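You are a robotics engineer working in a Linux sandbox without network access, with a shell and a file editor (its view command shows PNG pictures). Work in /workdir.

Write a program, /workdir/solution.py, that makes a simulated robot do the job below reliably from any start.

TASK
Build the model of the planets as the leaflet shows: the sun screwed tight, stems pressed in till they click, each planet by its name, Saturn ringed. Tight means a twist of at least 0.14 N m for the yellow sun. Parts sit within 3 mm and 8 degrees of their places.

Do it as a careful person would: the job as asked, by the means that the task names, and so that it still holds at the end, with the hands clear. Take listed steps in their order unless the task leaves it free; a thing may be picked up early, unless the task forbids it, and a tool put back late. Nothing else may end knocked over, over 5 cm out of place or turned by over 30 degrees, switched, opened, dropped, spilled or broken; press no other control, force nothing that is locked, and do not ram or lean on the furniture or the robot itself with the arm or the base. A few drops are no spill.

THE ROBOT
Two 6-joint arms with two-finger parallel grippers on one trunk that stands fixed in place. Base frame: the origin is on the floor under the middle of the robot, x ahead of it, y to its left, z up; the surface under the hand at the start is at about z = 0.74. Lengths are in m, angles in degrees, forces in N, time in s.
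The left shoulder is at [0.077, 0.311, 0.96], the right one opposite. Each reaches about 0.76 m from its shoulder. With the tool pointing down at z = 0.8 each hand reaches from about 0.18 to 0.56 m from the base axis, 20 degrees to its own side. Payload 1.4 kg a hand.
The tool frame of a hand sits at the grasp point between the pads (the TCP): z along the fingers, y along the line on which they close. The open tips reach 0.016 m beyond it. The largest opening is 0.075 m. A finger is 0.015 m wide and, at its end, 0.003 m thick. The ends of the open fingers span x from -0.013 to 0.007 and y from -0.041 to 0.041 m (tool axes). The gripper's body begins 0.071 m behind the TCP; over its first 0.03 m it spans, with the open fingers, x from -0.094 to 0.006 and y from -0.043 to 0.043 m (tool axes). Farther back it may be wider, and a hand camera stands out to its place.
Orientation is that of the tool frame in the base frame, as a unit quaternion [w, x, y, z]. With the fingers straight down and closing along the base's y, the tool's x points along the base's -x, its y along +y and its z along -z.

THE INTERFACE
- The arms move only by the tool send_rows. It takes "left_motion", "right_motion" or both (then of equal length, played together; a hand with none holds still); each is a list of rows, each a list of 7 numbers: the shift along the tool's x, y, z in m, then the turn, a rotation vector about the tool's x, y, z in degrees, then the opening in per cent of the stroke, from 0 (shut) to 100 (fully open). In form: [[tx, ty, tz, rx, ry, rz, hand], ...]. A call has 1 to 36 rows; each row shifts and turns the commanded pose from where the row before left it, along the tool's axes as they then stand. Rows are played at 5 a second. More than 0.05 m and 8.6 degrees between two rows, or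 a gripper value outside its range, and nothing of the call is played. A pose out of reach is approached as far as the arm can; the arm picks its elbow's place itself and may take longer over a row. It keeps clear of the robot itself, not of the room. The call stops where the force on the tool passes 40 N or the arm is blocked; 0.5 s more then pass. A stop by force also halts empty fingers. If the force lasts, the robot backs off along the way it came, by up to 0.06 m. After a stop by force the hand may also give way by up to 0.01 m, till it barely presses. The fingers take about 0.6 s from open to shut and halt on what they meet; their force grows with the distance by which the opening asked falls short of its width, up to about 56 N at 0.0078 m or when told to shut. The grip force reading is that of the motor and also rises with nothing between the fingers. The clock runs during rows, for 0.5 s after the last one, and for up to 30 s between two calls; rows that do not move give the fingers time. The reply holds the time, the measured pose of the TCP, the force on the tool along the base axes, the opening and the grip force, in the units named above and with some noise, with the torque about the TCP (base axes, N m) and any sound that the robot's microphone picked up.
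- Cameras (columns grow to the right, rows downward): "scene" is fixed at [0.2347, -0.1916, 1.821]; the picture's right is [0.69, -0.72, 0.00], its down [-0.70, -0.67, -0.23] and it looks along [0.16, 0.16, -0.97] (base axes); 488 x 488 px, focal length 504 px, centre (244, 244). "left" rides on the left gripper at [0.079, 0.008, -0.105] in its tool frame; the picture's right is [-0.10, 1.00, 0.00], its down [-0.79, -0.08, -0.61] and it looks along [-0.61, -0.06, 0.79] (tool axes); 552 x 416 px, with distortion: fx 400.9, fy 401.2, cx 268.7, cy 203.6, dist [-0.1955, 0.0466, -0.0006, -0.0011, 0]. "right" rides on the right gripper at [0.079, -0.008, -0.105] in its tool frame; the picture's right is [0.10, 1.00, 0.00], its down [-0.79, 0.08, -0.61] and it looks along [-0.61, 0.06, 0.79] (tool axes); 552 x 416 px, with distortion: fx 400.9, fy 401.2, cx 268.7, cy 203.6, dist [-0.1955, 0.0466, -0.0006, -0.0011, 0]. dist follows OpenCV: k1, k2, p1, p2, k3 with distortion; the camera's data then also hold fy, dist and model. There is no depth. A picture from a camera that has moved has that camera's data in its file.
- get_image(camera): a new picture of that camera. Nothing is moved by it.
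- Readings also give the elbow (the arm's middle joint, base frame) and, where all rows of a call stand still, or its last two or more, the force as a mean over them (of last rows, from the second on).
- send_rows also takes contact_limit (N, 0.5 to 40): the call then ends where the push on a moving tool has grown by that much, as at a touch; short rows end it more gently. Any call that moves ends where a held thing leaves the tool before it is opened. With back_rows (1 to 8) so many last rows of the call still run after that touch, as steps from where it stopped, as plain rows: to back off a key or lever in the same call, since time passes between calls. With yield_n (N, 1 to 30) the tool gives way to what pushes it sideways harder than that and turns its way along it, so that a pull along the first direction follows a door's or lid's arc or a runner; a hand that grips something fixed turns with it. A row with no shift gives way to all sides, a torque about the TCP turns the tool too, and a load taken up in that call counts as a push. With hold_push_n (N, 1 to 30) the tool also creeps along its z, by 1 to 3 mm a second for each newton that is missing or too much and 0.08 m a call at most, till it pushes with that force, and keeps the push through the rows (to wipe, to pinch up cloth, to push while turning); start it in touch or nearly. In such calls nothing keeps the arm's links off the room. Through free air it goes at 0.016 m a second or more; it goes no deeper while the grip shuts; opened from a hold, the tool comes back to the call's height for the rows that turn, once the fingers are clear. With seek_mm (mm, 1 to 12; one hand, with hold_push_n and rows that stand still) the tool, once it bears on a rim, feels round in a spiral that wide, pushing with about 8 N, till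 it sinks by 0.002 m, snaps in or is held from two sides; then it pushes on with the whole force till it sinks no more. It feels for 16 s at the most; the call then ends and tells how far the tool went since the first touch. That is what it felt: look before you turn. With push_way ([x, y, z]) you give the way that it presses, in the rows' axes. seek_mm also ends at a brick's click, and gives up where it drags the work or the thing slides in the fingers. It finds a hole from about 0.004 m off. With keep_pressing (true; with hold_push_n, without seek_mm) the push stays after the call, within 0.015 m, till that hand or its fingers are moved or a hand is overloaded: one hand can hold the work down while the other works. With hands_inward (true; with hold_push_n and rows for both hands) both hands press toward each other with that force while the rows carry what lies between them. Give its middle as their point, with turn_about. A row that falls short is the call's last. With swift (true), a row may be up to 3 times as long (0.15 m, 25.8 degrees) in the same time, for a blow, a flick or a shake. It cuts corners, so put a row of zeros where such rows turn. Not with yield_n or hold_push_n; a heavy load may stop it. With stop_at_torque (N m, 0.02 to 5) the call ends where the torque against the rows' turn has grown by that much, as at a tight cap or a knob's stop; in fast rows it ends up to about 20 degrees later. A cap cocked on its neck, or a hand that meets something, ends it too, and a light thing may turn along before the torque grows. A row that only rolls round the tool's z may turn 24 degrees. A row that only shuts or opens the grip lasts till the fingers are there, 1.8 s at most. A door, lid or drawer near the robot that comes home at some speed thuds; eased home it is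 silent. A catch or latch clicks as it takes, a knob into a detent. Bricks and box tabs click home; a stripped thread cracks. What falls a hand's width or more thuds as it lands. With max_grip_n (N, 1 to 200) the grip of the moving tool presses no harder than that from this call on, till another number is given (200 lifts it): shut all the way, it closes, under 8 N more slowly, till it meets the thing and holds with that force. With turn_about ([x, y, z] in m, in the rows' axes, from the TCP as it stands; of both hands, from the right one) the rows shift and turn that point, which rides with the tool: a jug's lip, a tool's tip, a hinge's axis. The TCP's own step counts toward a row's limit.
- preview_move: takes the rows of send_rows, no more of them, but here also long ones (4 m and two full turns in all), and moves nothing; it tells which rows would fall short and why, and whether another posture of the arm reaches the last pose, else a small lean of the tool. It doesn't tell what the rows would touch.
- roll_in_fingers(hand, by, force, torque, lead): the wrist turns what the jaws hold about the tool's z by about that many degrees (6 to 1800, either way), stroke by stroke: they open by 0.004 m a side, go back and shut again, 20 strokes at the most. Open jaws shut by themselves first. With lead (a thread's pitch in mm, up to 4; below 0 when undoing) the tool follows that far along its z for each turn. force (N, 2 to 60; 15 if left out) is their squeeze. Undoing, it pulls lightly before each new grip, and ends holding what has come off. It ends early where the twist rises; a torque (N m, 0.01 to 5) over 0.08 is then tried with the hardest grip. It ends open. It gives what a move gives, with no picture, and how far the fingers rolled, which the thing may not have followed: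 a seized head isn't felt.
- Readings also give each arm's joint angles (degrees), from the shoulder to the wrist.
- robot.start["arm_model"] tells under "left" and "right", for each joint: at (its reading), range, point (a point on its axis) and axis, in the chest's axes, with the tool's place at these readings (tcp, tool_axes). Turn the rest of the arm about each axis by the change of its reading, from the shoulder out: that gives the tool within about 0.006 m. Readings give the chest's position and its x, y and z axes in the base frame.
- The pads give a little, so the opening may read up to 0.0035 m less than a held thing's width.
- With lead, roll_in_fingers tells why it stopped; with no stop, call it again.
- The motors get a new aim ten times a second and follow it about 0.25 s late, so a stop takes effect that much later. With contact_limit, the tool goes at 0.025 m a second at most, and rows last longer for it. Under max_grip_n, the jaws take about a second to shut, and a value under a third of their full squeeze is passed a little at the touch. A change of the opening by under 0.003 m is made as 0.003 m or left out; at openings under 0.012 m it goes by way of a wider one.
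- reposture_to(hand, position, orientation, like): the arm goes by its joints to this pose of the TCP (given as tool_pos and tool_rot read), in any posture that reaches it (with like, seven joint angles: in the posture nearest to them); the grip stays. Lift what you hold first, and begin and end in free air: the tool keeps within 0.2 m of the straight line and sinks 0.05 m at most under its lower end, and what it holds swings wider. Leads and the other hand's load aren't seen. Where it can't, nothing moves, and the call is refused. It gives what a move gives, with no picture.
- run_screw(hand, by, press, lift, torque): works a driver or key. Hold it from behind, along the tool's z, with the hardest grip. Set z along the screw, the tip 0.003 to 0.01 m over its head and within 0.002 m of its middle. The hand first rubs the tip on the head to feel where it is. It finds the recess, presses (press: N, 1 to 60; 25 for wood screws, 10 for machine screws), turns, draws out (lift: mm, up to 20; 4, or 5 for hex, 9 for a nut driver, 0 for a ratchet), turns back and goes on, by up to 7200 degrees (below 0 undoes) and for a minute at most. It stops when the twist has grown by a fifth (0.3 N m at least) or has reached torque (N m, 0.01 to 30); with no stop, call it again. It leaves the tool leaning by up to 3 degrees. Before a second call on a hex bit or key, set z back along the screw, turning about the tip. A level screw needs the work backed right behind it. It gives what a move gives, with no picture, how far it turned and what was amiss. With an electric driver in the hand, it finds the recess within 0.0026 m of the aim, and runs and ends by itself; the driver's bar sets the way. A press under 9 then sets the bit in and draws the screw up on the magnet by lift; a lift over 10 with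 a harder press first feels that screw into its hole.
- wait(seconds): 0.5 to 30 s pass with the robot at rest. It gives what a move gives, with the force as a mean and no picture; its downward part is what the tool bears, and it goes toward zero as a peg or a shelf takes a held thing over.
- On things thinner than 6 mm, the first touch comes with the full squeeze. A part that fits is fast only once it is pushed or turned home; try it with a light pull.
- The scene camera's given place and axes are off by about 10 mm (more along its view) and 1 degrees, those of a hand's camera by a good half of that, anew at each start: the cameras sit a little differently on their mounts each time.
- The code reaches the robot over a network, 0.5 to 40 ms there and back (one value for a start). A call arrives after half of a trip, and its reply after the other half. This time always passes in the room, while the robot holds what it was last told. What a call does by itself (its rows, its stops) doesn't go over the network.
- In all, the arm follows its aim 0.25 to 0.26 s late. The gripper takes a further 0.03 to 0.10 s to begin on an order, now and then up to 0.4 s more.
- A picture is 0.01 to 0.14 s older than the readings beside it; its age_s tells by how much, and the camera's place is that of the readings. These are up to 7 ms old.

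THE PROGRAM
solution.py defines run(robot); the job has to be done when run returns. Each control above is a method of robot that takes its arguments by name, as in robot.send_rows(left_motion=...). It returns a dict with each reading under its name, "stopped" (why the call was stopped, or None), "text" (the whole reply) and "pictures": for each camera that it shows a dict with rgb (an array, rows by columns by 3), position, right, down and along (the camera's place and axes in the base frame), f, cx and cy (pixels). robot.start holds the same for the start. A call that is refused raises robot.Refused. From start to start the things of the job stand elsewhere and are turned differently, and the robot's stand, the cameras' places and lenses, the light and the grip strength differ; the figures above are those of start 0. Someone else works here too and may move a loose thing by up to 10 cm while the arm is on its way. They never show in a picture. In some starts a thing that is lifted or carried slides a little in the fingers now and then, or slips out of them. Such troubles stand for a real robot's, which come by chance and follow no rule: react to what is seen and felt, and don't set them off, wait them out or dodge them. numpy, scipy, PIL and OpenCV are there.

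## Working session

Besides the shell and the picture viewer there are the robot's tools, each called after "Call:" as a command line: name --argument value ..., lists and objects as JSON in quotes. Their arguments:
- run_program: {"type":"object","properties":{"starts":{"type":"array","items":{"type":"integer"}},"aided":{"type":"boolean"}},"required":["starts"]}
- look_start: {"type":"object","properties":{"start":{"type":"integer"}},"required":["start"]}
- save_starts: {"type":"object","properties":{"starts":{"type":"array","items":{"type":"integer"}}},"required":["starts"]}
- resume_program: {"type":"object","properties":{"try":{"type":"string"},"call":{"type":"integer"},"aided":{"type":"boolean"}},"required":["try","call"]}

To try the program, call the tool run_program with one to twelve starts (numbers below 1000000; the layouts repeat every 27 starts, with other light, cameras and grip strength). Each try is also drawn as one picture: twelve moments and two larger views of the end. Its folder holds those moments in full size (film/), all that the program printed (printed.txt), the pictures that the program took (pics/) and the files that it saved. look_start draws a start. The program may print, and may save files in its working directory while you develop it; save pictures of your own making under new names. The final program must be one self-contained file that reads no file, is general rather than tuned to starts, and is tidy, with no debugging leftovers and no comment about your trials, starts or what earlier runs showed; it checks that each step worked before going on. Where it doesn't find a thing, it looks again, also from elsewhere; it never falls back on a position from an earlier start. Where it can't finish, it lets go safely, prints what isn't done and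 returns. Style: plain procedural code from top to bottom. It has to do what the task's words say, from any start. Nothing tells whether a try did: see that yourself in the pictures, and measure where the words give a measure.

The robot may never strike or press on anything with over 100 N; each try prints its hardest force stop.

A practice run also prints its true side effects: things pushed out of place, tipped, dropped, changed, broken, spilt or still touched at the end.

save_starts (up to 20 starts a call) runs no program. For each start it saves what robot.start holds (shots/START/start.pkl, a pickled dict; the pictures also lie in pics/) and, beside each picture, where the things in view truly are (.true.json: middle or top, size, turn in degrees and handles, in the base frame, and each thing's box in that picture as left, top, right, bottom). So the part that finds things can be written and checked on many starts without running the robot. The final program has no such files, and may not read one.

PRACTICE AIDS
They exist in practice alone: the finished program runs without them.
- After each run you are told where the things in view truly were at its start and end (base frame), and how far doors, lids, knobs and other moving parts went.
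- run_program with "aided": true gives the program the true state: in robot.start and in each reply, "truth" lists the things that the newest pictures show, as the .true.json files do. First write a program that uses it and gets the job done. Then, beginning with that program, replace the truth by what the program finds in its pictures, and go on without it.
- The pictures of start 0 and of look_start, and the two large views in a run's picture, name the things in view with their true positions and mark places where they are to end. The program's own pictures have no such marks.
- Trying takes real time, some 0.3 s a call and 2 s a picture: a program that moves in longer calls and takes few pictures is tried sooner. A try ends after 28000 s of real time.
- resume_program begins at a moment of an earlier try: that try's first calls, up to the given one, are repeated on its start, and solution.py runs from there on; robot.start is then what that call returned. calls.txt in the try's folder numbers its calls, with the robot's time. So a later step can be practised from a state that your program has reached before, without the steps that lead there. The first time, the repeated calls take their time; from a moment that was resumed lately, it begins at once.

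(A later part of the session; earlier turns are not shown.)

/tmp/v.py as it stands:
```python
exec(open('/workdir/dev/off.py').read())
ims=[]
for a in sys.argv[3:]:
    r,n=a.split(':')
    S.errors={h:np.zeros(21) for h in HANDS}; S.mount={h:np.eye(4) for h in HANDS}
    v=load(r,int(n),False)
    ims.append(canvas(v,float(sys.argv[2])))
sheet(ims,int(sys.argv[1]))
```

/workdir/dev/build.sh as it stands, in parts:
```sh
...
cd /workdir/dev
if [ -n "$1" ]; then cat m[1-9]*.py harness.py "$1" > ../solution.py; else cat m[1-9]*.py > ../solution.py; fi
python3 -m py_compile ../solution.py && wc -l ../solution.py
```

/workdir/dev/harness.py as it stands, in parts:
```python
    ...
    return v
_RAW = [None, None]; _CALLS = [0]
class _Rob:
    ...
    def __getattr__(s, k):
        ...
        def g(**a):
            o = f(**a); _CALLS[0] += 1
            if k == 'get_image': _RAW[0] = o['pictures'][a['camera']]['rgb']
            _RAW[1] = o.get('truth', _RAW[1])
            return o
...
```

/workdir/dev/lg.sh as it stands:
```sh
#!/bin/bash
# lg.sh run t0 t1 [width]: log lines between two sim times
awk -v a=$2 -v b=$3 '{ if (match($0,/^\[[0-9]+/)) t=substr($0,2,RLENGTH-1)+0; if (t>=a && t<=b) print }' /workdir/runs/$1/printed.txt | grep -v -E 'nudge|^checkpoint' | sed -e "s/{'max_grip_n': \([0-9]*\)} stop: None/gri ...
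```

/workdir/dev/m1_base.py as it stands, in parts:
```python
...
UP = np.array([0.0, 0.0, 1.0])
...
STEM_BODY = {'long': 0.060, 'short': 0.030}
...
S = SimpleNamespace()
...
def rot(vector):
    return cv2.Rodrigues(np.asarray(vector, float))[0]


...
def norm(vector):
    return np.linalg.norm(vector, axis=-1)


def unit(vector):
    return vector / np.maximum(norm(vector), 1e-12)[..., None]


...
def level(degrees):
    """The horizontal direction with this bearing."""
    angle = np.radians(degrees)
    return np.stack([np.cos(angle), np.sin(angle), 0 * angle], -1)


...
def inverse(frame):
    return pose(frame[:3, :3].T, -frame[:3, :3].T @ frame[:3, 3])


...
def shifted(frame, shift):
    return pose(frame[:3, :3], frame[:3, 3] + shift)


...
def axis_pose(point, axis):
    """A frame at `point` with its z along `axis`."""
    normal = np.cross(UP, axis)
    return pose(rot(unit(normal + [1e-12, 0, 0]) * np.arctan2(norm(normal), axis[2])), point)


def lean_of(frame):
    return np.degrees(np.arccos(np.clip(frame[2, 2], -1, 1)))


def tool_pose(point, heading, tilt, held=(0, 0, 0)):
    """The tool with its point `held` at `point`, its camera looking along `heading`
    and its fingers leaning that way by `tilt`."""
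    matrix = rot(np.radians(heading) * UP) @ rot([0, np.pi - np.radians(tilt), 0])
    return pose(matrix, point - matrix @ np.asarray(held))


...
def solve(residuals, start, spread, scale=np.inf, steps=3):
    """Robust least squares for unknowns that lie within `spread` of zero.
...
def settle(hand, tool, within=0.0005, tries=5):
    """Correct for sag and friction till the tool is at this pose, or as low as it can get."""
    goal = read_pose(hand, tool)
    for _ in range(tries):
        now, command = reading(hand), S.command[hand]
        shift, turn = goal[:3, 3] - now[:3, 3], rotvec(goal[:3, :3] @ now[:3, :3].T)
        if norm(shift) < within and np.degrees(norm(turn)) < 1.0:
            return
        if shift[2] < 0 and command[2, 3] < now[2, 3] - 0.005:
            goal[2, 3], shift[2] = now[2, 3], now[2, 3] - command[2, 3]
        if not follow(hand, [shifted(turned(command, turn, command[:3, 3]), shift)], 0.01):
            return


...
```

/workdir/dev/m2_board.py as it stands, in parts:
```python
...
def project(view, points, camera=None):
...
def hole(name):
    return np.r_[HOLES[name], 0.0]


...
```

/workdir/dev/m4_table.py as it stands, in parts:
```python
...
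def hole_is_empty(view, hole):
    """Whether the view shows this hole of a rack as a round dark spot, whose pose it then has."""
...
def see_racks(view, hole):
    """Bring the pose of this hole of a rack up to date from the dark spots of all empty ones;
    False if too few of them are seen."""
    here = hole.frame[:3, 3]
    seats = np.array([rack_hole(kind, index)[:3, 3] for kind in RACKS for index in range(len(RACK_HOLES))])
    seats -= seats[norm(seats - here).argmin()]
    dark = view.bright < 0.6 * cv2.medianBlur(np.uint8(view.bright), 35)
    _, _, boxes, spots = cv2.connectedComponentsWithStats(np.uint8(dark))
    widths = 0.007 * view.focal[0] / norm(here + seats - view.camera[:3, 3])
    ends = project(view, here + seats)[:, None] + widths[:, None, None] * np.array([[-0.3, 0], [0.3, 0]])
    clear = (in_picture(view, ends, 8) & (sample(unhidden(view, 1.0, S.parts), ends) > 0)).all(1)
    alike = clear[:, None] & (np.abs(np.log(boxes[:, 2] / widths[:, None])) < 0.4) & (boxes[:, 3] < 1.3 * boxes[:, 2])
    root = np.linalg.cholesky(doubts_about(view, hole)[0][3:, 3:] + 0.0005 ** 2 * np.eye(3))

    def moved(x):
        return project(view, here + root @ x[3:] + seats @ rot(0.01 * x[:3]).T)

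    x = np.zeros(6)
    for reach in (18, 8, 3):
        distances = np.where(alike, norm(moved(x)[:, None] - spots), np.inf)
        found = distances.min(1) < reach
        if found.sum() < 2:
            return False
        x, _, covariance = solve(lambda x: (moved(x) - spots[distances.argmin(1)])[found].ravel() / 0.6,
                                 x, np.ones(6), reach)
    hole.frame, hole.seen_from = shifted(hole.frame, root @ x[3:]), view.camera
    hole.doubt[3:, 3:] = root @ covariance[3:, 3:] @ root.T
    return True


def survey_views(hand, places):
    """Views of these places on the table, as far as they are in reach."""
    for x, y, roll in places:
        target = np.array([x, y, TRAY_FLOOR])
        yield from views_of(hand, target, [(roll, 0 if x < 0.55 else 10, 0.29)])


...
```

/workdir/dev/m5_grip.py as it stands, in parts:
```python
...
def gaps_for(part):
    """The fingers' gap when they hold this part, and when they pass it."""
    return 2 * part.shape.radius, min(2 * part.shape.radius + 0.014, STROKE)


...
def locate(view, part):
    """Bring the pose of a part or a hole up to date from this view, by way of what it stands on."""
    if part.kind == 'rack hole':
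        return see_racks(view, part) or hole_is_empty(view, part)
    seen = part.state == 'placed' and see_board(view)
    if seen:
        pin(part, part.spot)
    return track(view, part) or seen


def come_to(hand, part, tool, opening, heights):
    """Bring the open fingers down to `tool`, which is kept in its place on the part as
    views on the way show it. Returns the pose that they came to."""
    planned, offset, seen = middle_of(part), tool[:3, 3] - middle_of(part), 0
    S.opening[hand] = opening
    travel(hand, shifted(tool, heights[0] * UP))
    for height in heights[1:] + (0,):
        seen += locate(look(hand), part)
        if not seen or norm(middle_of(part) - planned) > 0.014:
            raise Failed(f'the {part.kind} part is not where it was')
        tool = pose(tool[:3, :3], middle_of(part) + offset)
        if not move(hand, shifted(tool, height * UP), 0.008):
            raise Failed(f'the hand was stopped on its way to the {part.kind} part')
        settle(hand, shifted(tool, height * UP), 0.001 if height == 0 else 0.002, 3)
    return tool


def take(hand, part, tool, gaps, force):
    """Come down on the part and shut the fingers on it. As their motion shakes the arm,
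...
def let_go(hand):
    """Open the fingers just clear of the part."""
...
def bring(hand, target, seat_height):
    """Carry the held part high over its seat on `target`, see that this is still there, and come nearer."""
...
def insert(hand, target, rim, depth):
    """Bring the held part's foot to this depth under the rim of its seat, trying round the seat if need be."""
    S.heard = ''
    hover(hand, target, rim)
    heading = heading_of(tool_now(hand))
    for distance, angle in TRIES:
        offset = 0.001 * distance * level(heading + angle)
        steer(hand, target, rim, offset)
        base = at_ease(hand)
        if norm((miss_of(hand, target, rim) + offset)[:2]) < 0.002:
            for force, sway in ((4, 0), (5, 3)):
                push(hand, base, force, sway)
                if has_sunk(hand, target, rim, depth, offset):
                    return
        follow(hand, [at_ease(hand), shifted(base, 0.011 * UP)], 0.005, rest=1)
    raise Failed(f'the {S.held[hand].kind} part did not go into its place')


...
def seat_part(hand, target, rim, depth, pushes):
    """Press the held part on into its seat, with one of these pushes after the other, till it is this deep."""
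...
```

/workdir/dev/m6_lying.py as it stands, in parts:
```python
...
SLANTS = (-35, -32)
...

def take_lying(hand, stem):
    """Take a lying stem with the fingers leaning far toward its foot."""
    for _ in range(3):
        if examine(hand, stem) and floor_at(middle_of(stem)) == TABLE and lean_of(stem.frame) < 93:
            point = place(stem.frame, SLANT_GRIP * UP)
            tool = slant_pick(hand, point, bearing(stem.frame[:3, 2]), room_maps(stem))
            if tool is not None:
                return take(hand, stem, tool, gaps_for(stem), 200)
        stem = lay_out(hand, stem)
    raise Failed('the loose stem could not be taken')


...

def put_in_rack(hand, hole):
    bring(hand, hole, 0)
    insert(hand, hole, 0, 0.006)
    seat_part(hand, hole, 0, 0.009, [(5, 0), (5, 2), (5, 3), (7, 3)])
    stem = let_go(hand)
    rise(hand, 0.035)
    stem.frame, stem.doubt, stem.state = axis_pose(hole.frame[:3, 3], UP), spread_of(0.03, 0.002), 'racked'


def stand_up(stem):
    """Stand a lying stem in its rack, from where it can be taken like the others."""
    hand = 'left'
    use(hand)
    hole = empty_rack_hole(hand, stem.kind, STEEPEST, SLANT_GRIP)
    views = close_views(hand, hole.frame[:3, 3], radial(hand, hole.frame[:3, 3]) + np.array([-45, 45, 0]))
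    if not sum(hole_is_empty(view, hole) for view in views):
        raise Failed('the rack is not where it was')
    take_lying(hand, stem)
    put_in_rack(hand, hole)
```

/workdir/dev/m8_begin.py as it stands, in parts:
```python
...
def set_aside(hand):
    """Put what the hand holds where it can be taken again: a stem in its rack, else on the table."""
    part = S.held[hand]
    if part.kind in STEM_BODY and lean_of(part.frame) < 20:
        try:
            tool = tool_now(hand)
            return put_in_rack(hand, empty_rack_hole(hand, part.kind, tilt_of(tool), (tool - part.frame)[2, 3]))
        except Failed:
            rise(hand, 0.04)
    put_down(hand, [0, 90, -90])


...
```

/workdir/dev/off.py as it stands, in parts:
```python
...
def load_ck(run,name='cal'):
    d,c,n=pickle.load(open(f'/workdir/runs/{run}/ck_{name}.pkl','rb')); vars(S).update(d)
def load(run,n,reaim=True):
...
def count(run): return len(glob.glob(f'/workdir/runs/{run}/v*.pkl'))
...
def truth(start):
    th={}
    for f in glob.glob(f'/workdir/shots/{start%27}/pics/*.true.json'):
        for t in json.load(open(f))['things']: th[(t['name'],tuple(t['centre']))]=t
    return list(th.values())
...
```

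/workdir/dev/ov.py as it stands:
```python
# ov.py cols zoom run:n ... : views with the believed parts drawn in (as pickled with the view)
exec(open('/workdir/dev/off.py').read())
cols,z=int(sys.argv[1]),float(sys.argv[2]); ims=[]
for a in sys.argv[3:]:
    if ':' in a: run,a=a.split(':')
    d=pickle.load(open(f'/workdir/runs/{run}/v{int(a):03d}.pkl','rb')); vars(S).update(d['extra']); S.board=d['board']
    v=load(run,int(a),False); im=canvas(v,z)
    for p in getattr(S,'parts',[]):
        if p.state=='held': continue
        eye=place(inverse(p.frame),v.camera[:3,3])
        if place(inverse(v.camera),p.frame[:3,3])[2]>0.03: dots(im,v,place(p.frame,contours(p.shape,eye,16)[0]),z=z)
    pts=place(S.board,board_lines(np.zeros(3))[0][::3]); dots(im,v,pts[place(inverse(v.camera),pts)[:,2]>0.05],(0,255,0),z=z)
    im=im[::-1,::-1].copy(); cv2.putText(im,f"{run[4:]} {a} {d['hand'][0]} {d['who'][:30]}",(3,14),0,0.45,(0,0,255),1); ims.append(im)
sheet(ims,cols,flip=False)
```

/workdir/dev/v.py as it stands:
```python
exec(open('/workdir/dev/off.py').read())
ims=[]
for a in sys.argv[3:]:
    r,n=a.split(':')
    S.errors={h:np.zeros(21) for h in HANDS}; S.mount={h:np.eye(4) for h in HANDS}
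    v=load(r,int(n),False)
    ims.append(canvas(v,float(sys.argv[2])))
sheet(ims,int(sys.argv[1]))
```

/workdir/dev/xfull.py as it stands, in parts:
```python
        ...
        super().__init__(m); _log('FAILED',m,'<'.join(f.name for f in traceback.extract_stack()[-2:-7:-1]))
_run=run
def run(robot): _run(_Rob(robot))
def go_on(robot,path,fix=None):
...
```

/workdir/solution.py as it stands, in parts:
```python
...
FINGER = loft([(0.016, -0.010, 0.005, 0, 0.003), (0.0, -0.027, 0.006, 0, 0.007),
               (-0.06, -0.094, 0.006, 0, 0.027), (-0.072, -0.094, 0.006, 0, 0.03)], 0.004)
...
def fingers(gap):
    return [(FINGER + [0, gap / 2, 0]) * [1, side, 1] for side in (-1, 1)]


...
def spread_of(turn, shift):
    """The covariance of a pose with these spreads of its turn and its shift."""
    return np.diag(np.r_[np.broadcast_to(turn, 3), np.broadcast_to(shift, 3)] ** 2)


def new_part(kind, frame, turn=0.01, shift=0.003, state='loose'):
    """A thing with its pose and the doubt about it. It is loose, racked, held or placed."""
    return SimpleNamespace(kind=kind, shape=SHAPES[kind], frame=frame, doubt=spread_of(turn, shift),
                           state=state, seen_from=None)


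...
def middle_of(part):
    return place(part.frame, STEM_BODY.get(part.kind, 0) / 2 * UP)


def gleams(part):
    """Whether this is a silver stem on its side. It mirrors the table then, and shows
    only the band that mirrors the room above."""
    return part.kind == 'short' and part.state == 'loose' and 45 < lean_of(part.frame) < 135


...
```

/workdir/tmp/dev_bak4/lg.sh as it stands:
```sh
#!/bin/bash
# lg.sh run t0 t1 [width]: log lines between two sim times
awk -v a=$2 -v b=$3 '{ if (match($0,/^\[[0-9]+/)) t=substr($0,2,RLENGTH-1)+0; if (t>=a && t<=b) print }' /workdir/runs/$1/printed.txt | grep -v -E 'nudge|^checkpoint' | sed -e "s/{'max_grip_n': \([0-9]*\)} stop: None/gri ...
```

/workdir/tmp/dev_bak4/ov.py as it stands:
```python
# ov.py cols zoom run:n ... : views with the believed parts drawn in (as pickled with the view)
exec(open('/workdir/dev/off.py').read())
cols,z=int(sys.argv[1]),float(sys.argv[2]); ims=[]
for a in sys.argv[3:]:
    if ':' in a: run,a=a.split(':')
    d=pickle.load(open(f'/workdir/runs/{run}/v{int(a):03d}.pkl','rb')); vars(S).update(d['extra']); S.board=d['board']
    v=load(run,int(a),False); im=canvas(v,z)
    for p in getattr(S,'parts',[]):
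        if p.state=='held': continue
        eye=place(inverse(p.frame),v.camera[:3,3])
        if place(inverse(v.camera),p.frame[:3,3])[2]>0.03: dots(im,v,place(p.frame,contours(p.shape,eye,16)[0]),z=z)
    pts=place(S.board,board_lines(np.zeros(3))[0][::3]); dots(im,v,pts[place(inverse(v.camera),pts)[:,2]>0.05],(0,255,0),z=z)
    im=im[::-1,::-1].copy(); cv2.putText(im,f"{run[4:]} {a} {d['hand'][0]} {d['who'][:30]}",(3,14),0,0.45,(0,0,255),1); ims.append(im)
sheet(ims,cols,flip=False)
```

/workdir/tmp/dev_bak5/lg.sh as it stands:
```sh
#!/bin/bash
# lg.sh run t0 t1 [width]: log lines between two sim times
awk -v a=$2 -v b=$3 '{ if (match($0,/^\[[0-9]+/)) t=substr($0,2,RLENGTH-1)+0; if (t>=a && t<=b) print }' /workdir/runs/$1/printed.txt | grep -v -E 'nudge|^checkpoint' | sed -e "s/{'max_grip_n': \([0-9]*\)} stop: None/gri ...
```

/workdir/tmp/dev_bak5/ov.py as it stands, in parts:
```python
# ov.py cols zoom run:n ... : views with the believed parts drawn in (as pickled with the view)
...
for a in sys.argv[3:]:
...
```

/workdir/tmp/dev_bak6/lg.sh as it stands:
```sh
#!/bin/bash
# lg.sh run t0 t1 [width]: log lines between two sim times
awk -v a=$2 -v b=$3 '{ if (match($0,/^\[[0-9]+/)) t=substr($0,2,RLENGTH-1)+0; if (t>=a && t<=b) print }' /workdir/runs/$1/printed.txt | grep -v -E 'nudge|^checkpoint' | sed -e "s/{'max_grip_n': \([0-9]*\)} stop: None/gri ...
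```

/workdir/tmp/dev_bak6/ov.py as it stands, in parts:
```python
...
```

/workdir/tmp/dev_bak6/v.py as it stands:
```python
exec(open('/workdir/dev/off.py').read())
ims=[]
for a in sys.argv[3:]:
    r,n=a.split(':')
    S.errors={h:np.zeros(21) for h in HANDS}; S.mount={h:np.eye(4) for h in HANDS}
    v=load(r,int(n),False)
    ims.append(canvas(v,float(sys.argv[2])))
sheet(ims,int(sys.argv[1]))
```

```bash
cd /workdir; for r in 042_start86 042_start101 042_start107; do echo == $r; grep -n -E "TOOK short left tilt-3" -B9 -A4 runs/$r/printed.txt | head -16 | sed -e "s/{'max_grip_n': \([0-9]*\)} stop: None/grip\1/" -e 's/ \[\]$//' -e "s/\['hardest press.*//" | cut -c1-190; done
```

```text
== 042_start86
173-[828 c437] v155 short/loose ok q0.76 s1.00 at[294.6 453.4 747.2] d[ 0.9 -1. -0.2] lean89.6 intool[-9.3 9.8 33.1]
174-[828 c437] v153 short/loose ok q0.68 s1.00 at[304.9 428.9 753.7] d[ 2.2 0.4 -8. ] lean88.6 intool[ -7.7 -15.8 26.7]
175-[828 c437] v154 short/loose ok q0.56 s1.00 at[304.9 427.7 753.5] d[ 0.6 -1.1 0.2] lean86.3 intool[ 1.5 -15.7 27. ]
176-[828 c437] v155 short/loose ok q0.51 s1.00 at[306.9 425.1 752.5] d[ 1.2 -3.  1. ] lean88.0 intool[ 8.8 -15.1 27.8]
177-[836 c438] travel l [305.4 434.1 809.2] head-61 tilt-32 room47
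178-[836 c439] v156 short/loose ok q0.83 s1.00 at[292.7 454.1 746.4] d[ 1.6 -1.3 0.4] lean90.0 intool[-14.4 -1.5 65.8]
179-[838 c442] v157 short/loose ok q0.83 s1.00 at[293.8 453.8 747. ] d[-0.4 0.8 -0.9] lean90.1 intool[ 1.2 1.1 38.2]
180-[841 c445] l grip200 F [-0.7, 0.0, 2.0] gap 0.017 tool [305. 434.9 760.7] tilt-32.1 cmd-read [ 3. -1.2 -1.1]
181-[842 c446] l grip200 F [-0.8, 0.0, 0.6] gap 0.0109 tool [305.1 434.9 760.7] tilt-32.1 cmd-read [ 2.9 -1.2 -1.1]
182:[845 c448] TOOK short left tilt-32 room54
183-[851 c449] travel l [412.3 384.7 824.9] head14 tilt54 room23
184-[851 c450] v158 short/held q0.59/0.62 s0.53 d[ 0.5 -0.4 -0.3] lean4.1 intool[11.8 -0.4 22.9] gap0.0109
185-[851 c450] v158 racks False [424.2 387.5 757. ] d [0. 0. 0.]
186-[853 c452] v159 short/held q0.61/0.63 s0.54 d[ 0.1 0.1 -0.1] lean3.7 intool[11.9 -0.4 22.8] gap0.0109
--
1468-[1716 c1491] v430 short/loose ok q0.83 s1.00 at[310.2 425.1 747.3] d[-0.2 -0.1 0.2] lean90.2 intool[ 7.1 -13.6 34.2]
== 042_start101
54-[311 c195] v61 short/loose ok q0.78 s1.00 at[388.4 348.9 749.9] d[ 0.2 0.5 -0.3] lean89.9 intool[ 8.6 -14.9 26.9]
55-[311 c195] v59 short/loose ok q0.59 s1.00 at[383.5 378. 749.5] d[-1.4 -2.6 -3.3] lean88.7 intool[ 5.8 10. 27.9]
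56-[311 c195] v60 short/loose ok q0.59 s1.00 at[384.8 376.5 748.6] d[-0.8 -1.7 1.1] lean88.3 intool[-2.2 10.2 33.6]
57-[311 c195] v61 short/loose ok q0.44 s1.00 at[382.7 378.1 750.3] d[ 0.  2.6 -1.8] lean89.4 intool[-4.7 11.2 31.5]
58-[316 c196] travel l [384.3 371.3 809.5] head100 tilt-35 room39
59-[316 c197] v62 short/loose ok q0.83 s1.00 at[389.1 349.7 746.3] d[-0.3 -0.8 -0.6] lean89.6 intool[-15.7 -1.9 65.3]
60-[317 c199] v63 short/loose ok q0.88 s1.00 at[389.5 349.4 746.9] d[ 0.6 -0.4 -0.3] lean89.6 intool[ 1.4 -2.3 40.8]
61-[321 c203] l grip200 F [-0.7, 0.0, 2.7] gap 0.0168 tool [384.4 371.6 761. ] tilt-35.0 cmd-read [ 4.2 -2.3 -1.1]
62-[323 c205] l grip200 F [-1.6, -0.6, 3.0] gap 0.0107 tool [387.2 371.4 761.1] tilt-35.1 cmd-read [ 2.3 -2. -1.7]
63:[326 c207] TOOK short left tilt-35 room46
64-[332 c209] travel l [419.7 326.2 825.5] head4 tilt54 room22
65-[332 c210] v64 short/held q0.49/0.70 s0.53 d[ 2.9 -0.2 -0.7] lean2.4 intool[12.8 -0.2 23.6] gap0.0107
66-[332 c210] v64 racks False [433.6 327.2 758.2] d [0. 0. 0.]
67-[334 c212] v65 short/held q0.61/0.63 s0.54 d[ 0.1 0. -0.2] lean1.2 intool[12.9 -0.2 23.4] gap0.0107
== 042_start107
50-[323 c186] v64 short/loose ok q0.75 s1.00 at[308.7 460.8 747.7] d[ 0.8 -0.2 -0.6] lean89.6 intool[-9.8 11.7 29.5]
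51-[323 c186] v62 short/loose ok q0.62 s1.00 at[320.3 434.9 753.3] d[ 3.2 -1.6 -6.8] lean92.7 intool[ -4.6 -14.7 26.3]
52-[323 c186] v63 short/loose ok q0.55 s1.00 at[319.8 434.4 753.8] d[ 0.7 -0.2 -0.6] lean87.3 intool[ 4.7 -14.3 29.7]
53-[323 c186] v64 short/loose ok q0.49 s1.00 at[321.2 432.3 753.2] d[ 1. -2.3 0.6] lean87.3 intool[ 7.5 -14.1 23.9]
54-[331 c187] travel l [319.5 441.5 809.2] head-61 tilt-32 room44
55-[331 c188] v65 short/loose ok q0.88 s1.00 at[306.7 460.2 747.1] d[ 1. -2.1 -0.8] lean89.5 intool[-14.4 -5.5 64.7]
56-[333 c190] v66 short/loose ok q0.83 s1.00 at[306.6 460.1 747.9] d[ 0.4 -0.1 -0.7] lean89.5 intool[ 1.1 1.3 38.8]
57-[336 c194] l grip200 F [0.1, -0.3, -0.5] gap 0.0172 tool [316.9 440.5 760.9] tilt-32.3 cmd-read [4. 0.4 1.5]
58-[338 c196] l grip200 F [1.7, 0.9, -0.4] gap 0.0108 tool [317.4 441.2 760.8] tilt-32.1 cmd-read [4. 0.1 2. ]
59:[341 c198] TOOK short left tilt-32 room53
60-[347 c199] travel l [422.8 430. 825.9] head9 tilt54 room28
61-[347 c200] v67 short/held q0.67/0.67 s0.60 d[ 0.7 -0.1 -0.4] lean2.2 intool[12.4 -0.1 22.1] gap0.0108
62-[347 c200] v67 racks False [434.1 431.9 758.2] d [0. 0. 0.]
63-[348 c202] v68 short/held q0.73/0.72 s0.61 d[ 0.1 -0. -0. ] lean3.4 intool[12.5 -0.1 22.1] gap0.0108
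```

```bash
cd /workdir; for r in 039_start3 042_start86 042_start89 042_start95 042_start101 042_start107; do echo == $r; grep -E "TOOK short left tilt-3|sunk\?|short/held|tilt54" runs/$r/printed.txt | awk '/TOOK/{n=0;k++; if(k<3)print} /tilt54/{if(k<3&&n==0)print} /held/{l=$0} /sunk/{if(k>0&&k<3&&n<1){print l; print}; n++}' | cut -c1-170; done
```

```text
== 039_start3
[1461 c1167] TOOK short left tilt-35 room49
[1470 c1169] travel l [429.8 322.5 826.8] head3 tilt54 room25
[1480 c1185] v292 short/held q0.51/0.51 s0.53 d[-0.2 -0.  0.1] lean1.5 intool[11.2 0.2 21. ] gap0.0108
[1480 c1185] sunk? True [-1.4 1.2 -3.5] est [441.1 325.4 779.6] true ('short silver stem', [0.434, 0.331, 0.778], 2)
== 042_start86
[845 c448] TOOK short left tilt-32 room54
[851 c449] travel l [412.3 384.7 824.9] head14 tilt54 room23
[874 c487] v168 short/held q0.64/0.67 s0.56 d[ 0. -0. -0.1] lean1.6 intool[12.3 -0.3 22.1] gap0.0109
[874 c487] sunk? False [-0.2 0.2 2.3] est [432.1 386.9 784. ] true ('short silver stem', [0.444, 0.381, 0.781], 3)
[1735 c1508] TOOK short left tilt-35 room51
[1742 c1509] travel l [406.4 382.2 824.5] head13 tilt54 room22
[1753 c1528] v439 short/held q0.62/0.62 s0.53 d[ 0. -0. -0.1] lean0.7 intool[10.2 -0.3 21.8] gap0.0109
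[1753 c1528] sunk? False [-1.5 0.1 1.2] est [424.1 384.9 784. ] true ('short silver stem', [0.436, 0.379, 0.781], 1)
== 042_start89
[366 c209] TOOK short left tilt-35 room48
[373 c211] travel l [412.8 327.5 826.2] head4 tilt54 room21
[387 c232] v76 short/held q0.65/0.60 s0.61 d[ 0.1 -0. -0.1] lean0.5 intool[12.9 -0.2 22.8] gap0.0109
[387 c232] sunk? False [ 1.2 -1.1 0.4] est [432.9 328. 784. ] true ('short silver stem', [0.443, 0.331, 0.781], 2)
[843 c595] TOOK short left tilt-35 room53
[849 c596] travel l [399.5 328.1 825.7] head5 tilt54 room18
[861 c615] v194 short/held q0.56/0.66 s0.59 d[ 0. -0. -0.] lean4.2 intool[10.6 -0.2 21.6] gap0.0109
[861 c615] sunk? False [-0.3 -0.3 0.8] est [414.1 327. 784.3] true ('short silver stem', [0.425, 0.33, 0.781], 1)
== 042_start95
[570 c323] TOOK short left tilt-35 room52
[577 c325] travel l [417.1 425.2 826.1] head61 tilt54 room39
[589 c344] v112 short/held q0.57/0.63 s0.59 d[ 0.1 0. -0.1] lean1.3 intool[12.5 -0. 23.1] gap0.0109
[589 c344] sunk? False [ 0.5 -0.4 0.6] est [423.4 440.4 784.1] true ('short silver stem', [0.439, 0.435, 0.781], 0)
[1301 c1142] TOOK short left tilt-35 room53
[1308 c1143] travel l [415.1 424. 825.5] head40 tilt54 room29
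[1322 c1166] v341 short/held q0.78/0.78 s0.57 d[ 0. 0. -0.] lean1.5 intool[12.7 -0.2 23.2] gap0.0109
[1322 c1166] sunk? False [0.7 0.3 1.4] est [426.3 437.2 784.5] true ('short silver stem', [0.442, 0.431, 0.781], 1)
== 042_start101
[326 c207] TOOK short left tilt-35 room46
[332 c209] travel l [419.7 326.2 825.5] head4 tilt54 room22
[347 c232] v71 short/held q0.74/0.74 s0.54 d[ 0. 0. -0.] lean0.5 intool[13.1 -0.3 22.7] gap0.0107
[347 c232] sunk? False [ 0.8 -1.2 0.7] est [439.2 324.8 785. ] true ('short silver stem', [0.445, 0.323, 0.781], 2)
== 042_start107
[341 c198] TOOK short left tilt-32 room53
[347 c199] travel l [422.8 430. 825.9] head9 tilt54 room28
[361 c221] v73 short/held q0.61/0.61 s0.63 d[-0.1 0. -0. ] lean2.5 intool[12.5 -0.1 21.9] gap0.0108
[361 c221] sunk? True [-2.8 -0.5 -8.4] est [434.4 430.7 775.5] true ('short silver stem', [0.437, 0.43, 0.772], 6)
```

```bash
cd /workdir; cat > /tmp/t5.py <<'E'
exec(open('/workdir/dev/off.py').read())
import re
for r,n in (('042_start86',158),('042_start89',70),('042_start95',106),('042_start101',64),('042_start107',67)):
    s=int(r[9:]); T=np.array([t['centre'] for t in truth(s) if 'stem' in t['name'] and t['tilt']<20])
    load_ck(r,'take_stock')
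    d=[middle_of(p)-T[norm(T-middle_of(p)).argmin()] for p in S.parts if p.state=='racked']
    print(r,(np.mean(d,0)*1e3).round(1),(np.std(d,0)*1e3).round(1))
E
python3 /tmp/t5.py; grep -E "racks|rack hole" runs/042_start89/printed.txt | head -12 | cut -c1-150;  grep -E "racks|rack hole" runs/042_start95/printed.txt | head -8 | cut -c1-150; grep -E "racks|rack hole" runs/039_start3/printed.txt | head -12 | cut -c1-150
```

```text
042_start86 [1.  8.7 0.8] [21.   0.6  0.5]
042_start89 [ 7.5 -3.3  1.2] [20.7  0.6  0.3]
042_start95 [0.6 6.4 1. ] [20.5  1.2  0.3]
042_start101 [10.9  3.1  0.8] [20.7  1.   0.7]
042_start107 [6.2 2.8 1.1] [16.3  0.4  0.3]
[373 c212] v70 racks False [426.2 328.6 758.5] d [0. 0. 0.]
[374 c214] v71 racks False [428.1 327.6 758.5] d [0. 0. 0.]
[376 c216] v72 racks False [428.8 328.3 758.7] d [0. 0. 0.]
[378 c220] v73 racks False [429.7 329.1 758.6] d [0. 0. 0.]
[381 c224] v74 racks False [430.6 329. 758.6] d [0. 0. 0.]
[383 c228] v75 racks False [431.9 328.9 758.6] d [0. 0. 0.]
[387 c232] v76 racks False [431.9 328.9 758.6] d [0. 0. 0.]
[395 c235] v77 racks False [431.9 328.9 758.6] d [0. 0. 0.]
[398 c237] v78 racks False [431.9 328.9 758.6] d [0. 0. 0.]
[401 c241] v79 racks False [430.7 329.1 758.8] d [0. 0. 0.]
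[403 c245] v80 racks False [429.9 328.8 758.7] d [0. 0. 0.]
[406 c249] v81 racks False [429.9 328.8 758.7] d [0. 0. 0.]
[577 c326] v106 racks False [423.5 436.6 757.6] d [0. 0. 0.]
[579 c328] v107 racks False [423.8 439. 758.1] d [0. 0. 0.]
[581 c330] v108 racks False [422.4 440.5 758.4] d [0. 0. 0.]
[583 c334] v109 racks False [422.4 440.5 758.4] d [0. 0. 0.]
[585 c338] v110 racks False [422.4 440.5 758.4] d [0. 0. 0.]
[588 c342] v111 racks False [422.4 440.5 758.4] d [0. 0. 0.]
[589 c344] v112 racks False [422.4 440.5 758.4] d [0. 0. 0.]
[597 c346] v113 racks False [422.4 440.5 758.4] d [0. 0. 0.]
[1470 c1170] v287 rack hole/loose FAIL q0.00 s0.00 at[441.8 323.3 759. ] d[0. 0. 0.] lean0.1 intool[52.4 1.4 50.9]
[1471 c1172] v288 rack hole/loose ok q1.00 s1.00 at[441.9 324.5 758.7] d[0.1 1.2 0.3] lean0.2 intool[39.7 0.7 41.2]
[1473 c1174] v289 rack hole/loose ok q0.88 s1.00 at[441.4 324.1 759. ] d[ 0.1 -0.4 -0.6] lean0.4 intool[28. -0.5 33. ]
[1475 c1178] v290 rack hole/loose ok q0.83 s1.00 at[441.9 323.6 758.5] d[ 0.2 -0.5 0.7] lean0.4 intool[24.3 -0.5 29.8]
[1477 c1182] v291 rack hole/loose ok q0.88 s1.00 at[442. 323.6 758.1] d[0.2 0. 0.3] lean0.4 intool[20.7 -0.6 26.3]
[1480 c1185] v292 rack hole/loose FAIL q0.00 s0.29 at[442. 323.6 758.1] d[0. 0. 0.] lean0.4 intool[15.8 -1.1 25.8]
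[1481 c1187] v293 rack hole/loose FAIL q0.00 s0.00 at[442. 323.6 758.1] d[0. 0. 0.] lean0.4 intool[ 9.4 -0.6 25.5]
[1489 c1189] v294 rack hole/loose FAIL q0.00 s0.00 at[442. 323.6 758.1] d[0. 0. 0.] lean0.4 intool[ 7.7 0.4 25.1]
```

```bash
cd /workdir; cat > /tmp/t5.py <<'E'
exec(open('/workdir/dev/off.py').read())
for r,n in (('042_start86',158),('042_start89',70),('042_start95',106),('042_start101',64),('042_start107',67)):
    T=[]
    for k in range(30,45):
        T+=[t['centre'] for t in pickle.load(open(f'runs/{r}/v{k:03d}.pkl','rb'))['truth'] if 'stem' in t['name'] and t['tilt']<20]
    T=np.array(T)
    load_ck(r,'take_stock')
    d=[middle_of(p)-T[norm(T-middle_of(p)).argmin()] for p in S.parts if p.state=='racked']
    print(r,(np.mean(d,0)*1e3).round(1),(np.std(d,0)*1e3).round(1))
    print(np.unique(T,axis=0).tolist())
    print([(middle_of(p)*1e3).round().tolist() for p in S.parts if p.state=='racked'])
E
python3 /tmp/t5.py
```

```text
042_start86 [1.  8.7 0.8] [21.   0.6  0.5]
[[0.435, 0.45, 0.786], [0.48, 0.38, 0.771], [0.48, 0.45, 0.786], [0.525, 0.38, 0.771], [0.525, 0.45, 0.786]]
[[422.0, 458.0, 787.0], [467.0, 459.0, 786.0], [514.0, 459.0, 786.0], [560.0, 459.0, 786.0], [468.0, 389.0, 773.0], [513.0, 390.0, 772.0], [559.0, 388.0, 773.0]]
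042_start89 [ 1.1 -3.3  1.2] [16.1  0.6  0.3]
[[0.435, 0.4, 0.786], [0.48, 0.33, 0.771], [0.48, 0.4, 0.786], [0.525, 0.33, 0.771], [0.525, 0.4, 0.786], [0.57, 0.33, 0.771]]
[[430.0, 397.0, 787.0], [475.0, 397.0, 787.0], [520.0, 396.0, 787.0], [566.0, 397.0, 787.0], [474.0, 327.0, 772.0], [519.0, 326.0, 773.0], [565.0, 325.0, 772.0]]
042_start95 [0.6 6.4 1. ] [20.5  1.2  0.3]
[[0.435, 0.5, 0.786], [0.48, 0.43, 0.771], [0.48, 0.5, 0.786], [0.525, 0.43, 0.771], [0.525, 0.5, 0.786]]
[[422.0, 505.0, 786.0], [468.0, 505.0, 787.0], [513.0, 507.0, 787.0], [558.0, 507.0, 787.0], [468.0, 435.0, 772.0], [513.0, 437.0, 772.0], [558.0, 438.0, 772.0]]
042_start101 [4.5 3.2 0.8] [16.1  0.8  0.7]
[[0.439, 0.393, 0.786], [0.482, 0.322, 0.771], [0.484, 0.392, 0.786], [0.527, 0.321, 0.771], [0.529, 0.391, 0.786], [0.572, 0.32, 0.771]]
[[437.0, 396.0, 786.0], [482.0, 396.0, 786.0], [527.0, 395.0, 786.0], [573.0, 394.0, 786.0], [479.0, 324.0, 773.0], [525.0, 323.0, 773.0], [571.0, 323.0, 773.0]]
042_start107 [6.2 2.8 1.1] [16.3  0.4  0.3]
[[0.435, 0.5, 0.786], [0.48, 0.43, 0.771], [0.48, 0.5, 0.786], [0.525, 0.43, 0.771], [0.525, 0.5, 0.786], [0.57, 0.43, 0.771]]
[[434.0, 503.0, 787.0], [479.0, 503.0, 787.0], [526.0, 502.0, 787.0], [571.0, 502.0, 787.0], [479.0, 433.0, 773.0], [524.0, 433.0, 772.0], [570.0, 433.0, 772.0]]
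```

```bash
cd /workdir; dev/lg.sh 042_start89 225 345 150 | head -60
```

```text
[226 c128] travel l [421.7 317.9 788.2] head49 tilt20 room60
[232 c131] travel l [417.4 326.4 788.2] head4 tilt20 room55
[239 c134] travel l [395.2 267.4 781.5] head-96 tilt0 room35
[244 c137] travel l [394.7 267.3 781.5] head-66 tilt0 room50
[248 c140] travel l [394.3 267. 781.5] head-36 tilt0 room48
[257 c143] travel l [395. 265.4 781.5] head84 tilt0 room35
[261 c145] travel l [395.5 265.5 781.5] head114 tilt0 room4
[261 c146] v50 short/loose ok q0.84 s1.00 at[410.8 274.1 748.8] d[ 1.7 1.9 -1.3] lean90.5 intool[ 8.2 18.7 39.7]
[261 c146] v51 short/loose ok q0.83 s1.00 at[411.3 274.2 747.9] d[-0.1 0.5 0.9] lean90.8 intool[-1.7 21.4 39. ]
[261 c146] v52 short/loose ok q0.74 s1.00 at[411.4 274.7 747.6] d[0.2 0.5 0.3] lean90.0 intool[-11.3 18.1 41.3]
[261 c146] v53 short/loose ok q0.67 s1.00 at[411.1 273.5 748.5] d[ 1.2 0.2 -0.9] lean89.7 intool[-11.3 -18.5 39.8]
[261 c146] v54 short/loose ok q0.80 s1.00 at[411. 272.1 747.2] d[1.2 0.7 1.3] lean89.7 intool[ -2.4 -16.5 38.5]
[261 c146] v50 short/loose ok q0.62 s1.00 at[384.8 263.7 753.1] d[ 3.8 3. -4.7] lean91.1 intool[-4.8 -6.2 35.6]
[261 c146] v51 short/loose ok q0.57 s1.00 at[383.6 264.7 753.9] d[ 1.4 -0.7 -0.8] lean89.3 intool[ 1.1 -7.8 33.3]
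[261 c146] v52 short/loose ok q0.42 s1.00 at[382. 264.1 753.8] d[ 1. -1.5 0.2] lean89.5 intool[ 6.6 -7.7 35.5]
[261 c146] v53 short/loose FAIL q0.00 s1.00 at[382. 264.1 753.8] d[0. 0. 0.] lean89.5 intool[ 0.9 9.7 34.9]
[261 c146] v54 short/loose ok q0.43 s1.00 at[385.5 255.6 753.6] d[9.2 0.3 0.2] lean89.7 intool[ 2.2 13.6 31.9]
[261 c146] grips [397.5 265.6 746. ] -154 90 [('[-13.6  0.  13.6]', 26, 10, 0.012), ('[-34.  0.  10.8]', 26, 0, 0.0055), ('[-7.7 0. 12.5]', 26, 10, 0.
[268 c147] travel l [383.3 258.7 805.5] head26 tilt10 room58
[268 c148] v55 short/loose ok q0.58 s1.00 at[411. 272.4 747.4] d[-0.4 0.2 -1.4] lean89.8 intool[-19.5 -0.  63.9]
[270 c150] v56 short/loose ok q0.70 s1.00 at[409.3 272.5 749.2] d[ 1.2 0.8 -2. ] lean89.4 intool[-22.3  0.4 32.9]
[273 c153] l grip200 F [0.5, 0.2, 2.8] gap 0.0174 tool [381.3 260.9 758.1] tilt9.8 cmd-read [-0.9 -2.6 -0.4]
[275 c156] l grip20 F [1.7, 1.2, 1.6] gap 0.0109 tool [381.2 259.2 758.3] tilt10.0 cmd-read [-0.2 -3.4 0.8]
[278 c158] TOOK short left tilt10 room55
[284 c160] travel l [326.4 211.9 772.1] head75 tilt10 room28
[289 c165] l grip200 F [-0.9, 0.7, 0.9] gap 0.026 tool [326.5 212.3 762.6] tilt10.0 cmd-read [-2.4 -0.6 -3.6]
[301 c170] travel l [327.7 229.2 779.9] head-46 tilt0 room54
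[305 c172] travel l [327.4 228.8 779.9] head-16 tilt0 room55
[309 c174] travel l [327.4 228.3 779.9] head14 tilt0 room54
[309 c175] v58 short/loose FAIL q0.00 s1.00 at[332.6 242.9 745.9] d[0. 0. 0.] lean88.3 intool[ 9.1 12.6 35.7]
[309 c175] v59 short/loose FAIL q0.00 s1.00 at[332.6 242.9 745.9] d[0. 0. 0.] lean88.3 intool[ 0.5 16.8 35.4]
[309 c175] v60 short/loose FAIL q0.00 s1.00 at[332.6 242.9 745.9] d[0. 0. 0.] lean88.3 intool[-5.8 15.5 35.6]
[309 c175] v58 short/loose FAIL q0.00 s1.00 at[324.2 214.1 746.7] d[0. 0. 0.] lean91.7 intool[ -5.7 -13.5 34.9]
[309 c175] v59 short/loose FAIL q0.00 s1.00 at[324.2 214.1 746.7] d[0. 0. 0.] lean91.7 intool[ 0.5 -13.2 34.6]
[309 c175] v60 short/loose FAIL q0.00 s1.00 at[324.2 214.1 746.7] d[0. 0. 0.] lean91.7 intool[ 9.1 -10.5 34.8]
[309 c175] FAILED the loose stem is not where it was examine<take_lying<stand_up<up<traced
Setback: the loose stem is not where it was
[311 c177] l grip200 F [-0.2, 1.0, 0.0] gap 0.0749 tool [330.3 226.3 781.3] tilt0.5 cmd-read [-0.1 0.4 0.3]
[314 c180] r grip200 F [0.2, 0.6, 0.0] gap 0.0749 tool [ 269.7 -465.2 949. ] tilt4.9 cmd-read [-0.1 -0.3 0.2]
[323 c184] travel l [424.6 331.8 789.9] head-41 tilt10 room56
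[330 c186] travel l [421.7 317.9 788.2] head49 tilt20 room60
[334 c188] travel l [417.4 326.4 788.2] head4 tilt20 room55
[339 c191] travel l [374. 254. 781.3] head-47 tilt0 room53
[343 c193] travel l [373.8 253.6 781.3] head-17 tilt0 room52
```

```bash
cd /workdir; python3 dev/ov.py 3 0.8 042_start89:56 57 58 59 61 62
```

```text
(no output)
```

View /workdir/tmp/a.png

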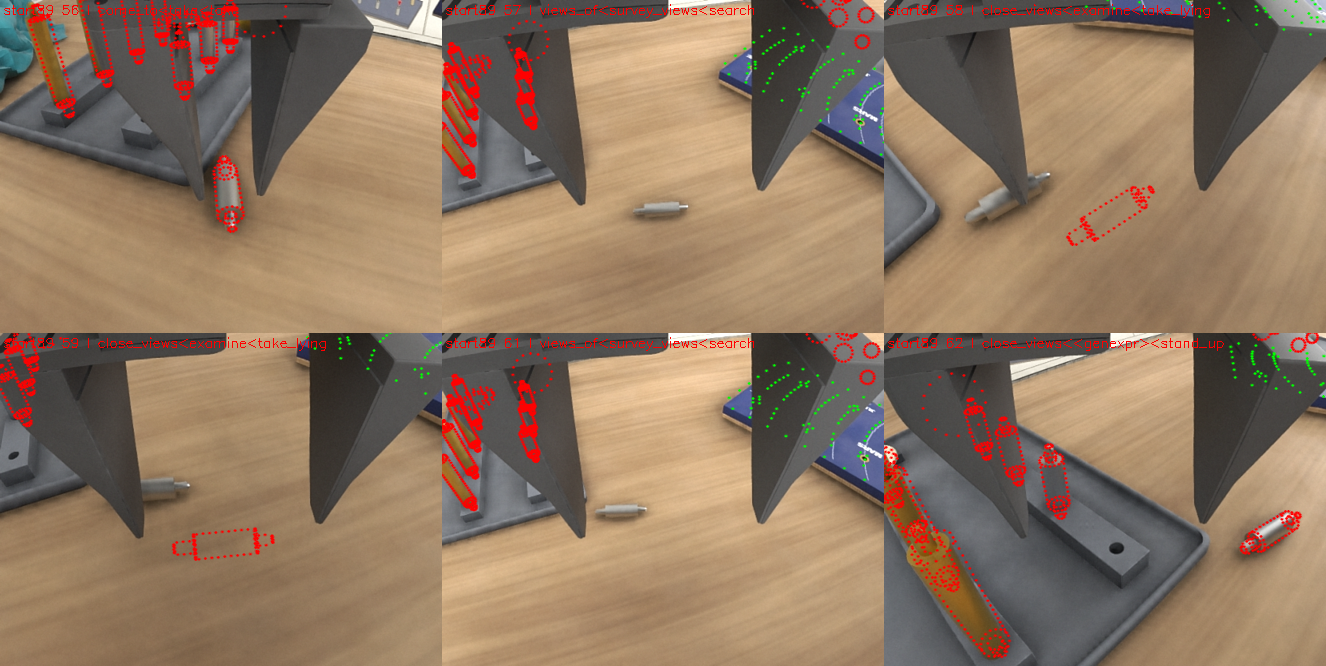

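```bash
cd /workdir/dev; python3 - <<'E'
def sub(p,a,b):
    s=open(p).read(); assert s.count(a)==1,(p,a,s.count(a)); open(p,'w').write(s.replace(a,b))
def between(p,a,b,new):
    s=open(p).read(); i=s.index(a); j=s.index(b,i); open(p,'w').write(s[:i]+new+s[j:])
sub('m1_base.py',"if shift[2] < 0 and command[2, 3] < now[2, 3] - 0.005:","if -0.004 < shift[2] < 0 and command[2, 3] < now[2, 3] - 0.005:")
between('m4_table.py',"    def moved(x):\n        return project(view, here + root","def survey_views",'''    def moved(x):
        return project(view, here + root @ x[3:] + seats @ rot(0.02 * x[:3]).T)

    def fit_from(pairs):
        x = np.zeros(6)
        for reach in (14, 7, 3, 2):
            x, _, covariance = solve(lambda x: (moved(x)[pairs[:, 0]] - spots[pairs[:, 1]]).ravel() / 0.6,
                                     x, np.ones(6), reach)
            pairs = np.argwhere(alike & (norm(moved(x)[:, None] - spots) < reach))
        return len(pairs) - x @ x / 12, x, covariance

    firsts = np.argwhere(alike & (norm(moved(np.zeros(6))[:, None] - spots) < 40))
    worth, x, covariance = max(map(fit_from, firsts[:, None]), key=lambda fit: fit[0], default=(0, None, None))
    if worth < 0.5:
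        return False
    hole.frame, hole.seen_from = shifted(hole.frame, root @ x[3:]), view.camera
    hole.doubt[3:, 3:] = root @ covariance[3:, 3:] @ root.T
    return True


''')
sub('m4_table.py',"    False if too few of them are seen.","    False if none of them is seen.")
sub('m5_grip.py',"return see_racks(view, part) or hole_is_empty(view, part)","return see_racks(view, part)")
sub('m5_grip.py',"tool[:3, 3] - middle_of(part), 0\n","tool[:3, 3] - middle_of(part), gleams(part)\n")
sub('m5_grip.py',"for force, sway in ((4, 0), (5, 3)):","for force, sway in ((4, 0), (5, 3 if target.state == 'placed' else 1.5)):")
sub('m6_lying.py',"                return take(hand, stem, tool, gaps_for(stem), 200)\n","                return take_slanted(hand, stem, tool)\n")
sub('m6_lying.py',"def take_lying(hand, stem):",'''def take_slanted(hand, stem, tool):
    """Take a stem from the table with the fingertips on it, which tells how the stem lies in the fingers."""
    take(hand, stem, shifted(tool, -0.0005 * UP), gaps_for(stem), 200)
    held, up = inverse(stem.carrier) @ stem.frame, stem.carrier[2, :3]
    lift = (FINGER @ up).min() + stem.shape.radius + 0.0005 - held[:3, 3] @ up
    stem.frame = stem.carrier @ axis_pose(held[:3, 3] + lift * up, unit(np.cross(up, [0, -1, 0])))
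    stem.doubt = spread_of(0.01, (0.0015, 0.0015, 0.0005))


def take_lying(hand, stem):''')
between('m6_lying.py',"def put_in_rack(hand, hole):","    stem = let_go(hand)",'''def put_in_rack(hand, hole):
    bring(hand, hole, 0)
    hole.doubt, hole.seen_from = spread_of(0.01, (0.005, 0.005, 0.003)), None
    insert(hand, hole, 0, 0.006)
    seat_part(hand, hole, 0, 0.009, [(5, 0), (5, 1.5), (7, 2), (9, 2)])
''')
sub('m6_lying.py',"if not sum(hole_is_empty(view, hole) for view in views):","if not any(hole_is_empty(view, hole) for view in views):")
sub('m6_lying.py',"np.array([-45, 45, 0]))","np.array([0, -45, 45]))")
sub('m8_begin.py',"if part.kind in STEM_BODY and lean_of(part.frame) < 20:","if part.kind in STEM_BODY and lean_of(part.frame) < 20 and part.tilt > SLANTS[-1] / 2:")
sub('harness.py',"            o = f(**a); _CALLS[0] += 1\n","            if S.reply['t'] > _CAP[0] or S.setbacks > _CAP[1]: raise _Abort()\n            o = f(**a); _CALLS[0] += 1\n")
sub('harness.py',"_RAW = [None, None];","class _Abort(Exception): pass\n_CAP = [2600, 6]; _RAW = [None, None];")
sub('xfull.py',"_run=run\ndef run(robot): _run(_Rob(robot))","""_run0=run
def _run(r):
    try: _run0(r)
    except _Abort: print('ABORT')
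def run(robot): _run(_Rob(robot))""")
E
cat > /tmp/t5.py <<'E'
exec(open('/workdir/dev/off.py').read())
t=tool_pose(np.zeros(3),30,-35); up=t[2,:3]; print(t[:3,:3]@unit(np.cross(up,[0,-1,0])),level(30),(FINGER@up).min())
for r,n0,at in (('039_start3',287,[441.8,323.3,759]),('042_start89',70,[430,327,758]),('042_start95',106,[423,436,757.6]),('042_start86',158,[424,387,757])):
    h=new_part('rack hole',axis_pose(np.array(at)/1e3,UP),0.01,(.005,.005,.003))
    for n in range(n0,n0+8):
        d=pickle.load(open(f'/workdir/runs/{r}/v{n:03d}.pkl','rb')); vars(S).update(d['extra']); S.board=d['board']
        v=load(r,n,False); p=S.held['left']; p.frame=v.tool@inverse(p.carrier)@p.frame
        t0=time.time(); ok=see_racks(v,h); print(r,n,ok,(h.frame[:3,3]*1e3).round(1),(np.sqrt(np.diag(h.doubt)[3:])*1e3).round(1),round(time.time()-t0,2))
E
python3 /tmp/t5.py
```

```text
[ 0.866  0.5   -0.   ] [0.866 0.5   0.   ] -0.01884219707213433
039_start3 287 True [444.3 323.3 758. ] [1.  0.5 0.6] 0.05
039_start3 288 True [443.5 324.2 758.3] [1.1 0.6 0.8] 0.07
039_start3 289 True [443.1 323.6 758.5] [0.7 0.2 0.3] 0.03
039_start3 290 True [442.6 323.  758.3] [0.8 0.2 0.3] 0.03
039_start3 291 True [442.7 323.  758.3] [0.9 0.5 0.6] 0.01
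039_start3 292 True [441.9 324.2 758.4] [1.  0.6 0.7] 0.01
039_start3 293 False [441.9 324.2 758.4] [1.  0.6 0.7] 0.01
039_start3 294 False [441.9 324.2 758.4] [1.  0.6 0.7] 0.01
042_start89 70 True [429.6 327.5 757.7] [4.1 0.2 1.8] 0.02
042_start89 71 True [428.6 328.1 758.7] [4.  0.2 1.5] 0.01
042_start89 72 True [428.2 328.7 759. ] [3.9 0.2 1.3] 0.02
042_start89 73 False [428.2 328.7 759. ] [3.9 0.2 1.3] 0.01
042_start89 74 False [428.2 328.7 759. ] [3.9 0.2 1.3] 0.01
042_start89 75 False [428.2 328.7 759. ] [3.9 0.2 1.3] 0.01
042_start89 76 False [428.2 328.7 759. ] [3.9 0.2 1.3] 0.01
042_start89 77 False [428.2 328.7 759. ] [3.9 0.2 1.3] 0.01
042_start95 106 True [422.8 437.7 758.7] [2.3 3.4 1.8] 0.01
042_start95 107 True [420.6 437.3 759.7] [2.2 3.4 1.6] 0.01
042_start95 108 False [420.6 437.3 759.7] [2.2 3.4 1.6] 0.01
042_start95 109 False [420.6 437.3 759.7] [2.2 3.4 1.6] 0.01
042_start95 110 False [420.6 437.3 759.7] [2.2 3.4 1.6] 0.01
042_start95 111 False [420.6 437.3 759.7] [2.2 3.4 1.6] 0.01
042_start95 112 False [420.6 437.3 759.7] [2.2 3.4 1.6] 0.01
042_start95 113 False [420.6 437.3 759.7] [2.2 3.4 1.6] 0.01
042_start86 158 False [424. 387. 757.] [5. 5. 3.] 0.01
042_start86 159 True [426.1 385.4 758.8] [4.2 0.6 1.6] 0.01
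042_start86 160 False [426.1 385.4 758.8] [4.2 0.6 1.6] 0.01
042_start86 161 False [426.1 385.4 758.8] [4.2 0.6 1.6] 0.01
042_start86 162 False [426.1 385.4 758.8] [4.2 0.6 1.6] 0.01
042_start86 163 False [426.1 385.4 758.8] [4.2 0.6 1.6] 0.01
042_start86 164 False [426.1 385.4 758.8] [4.2 0.6 1.6] 0.01
042_start86 165 False [426.1 385.4 758.8] [4.2 0.6 1.6] 0.01
```

```bash
cd /workdir; python3 dev/v.py 3 0.8 039_start3:287 039_start3:291 039_start3:293 042_start86:158 042_start86:160 042_start95:108
```

```text
(no output)
```

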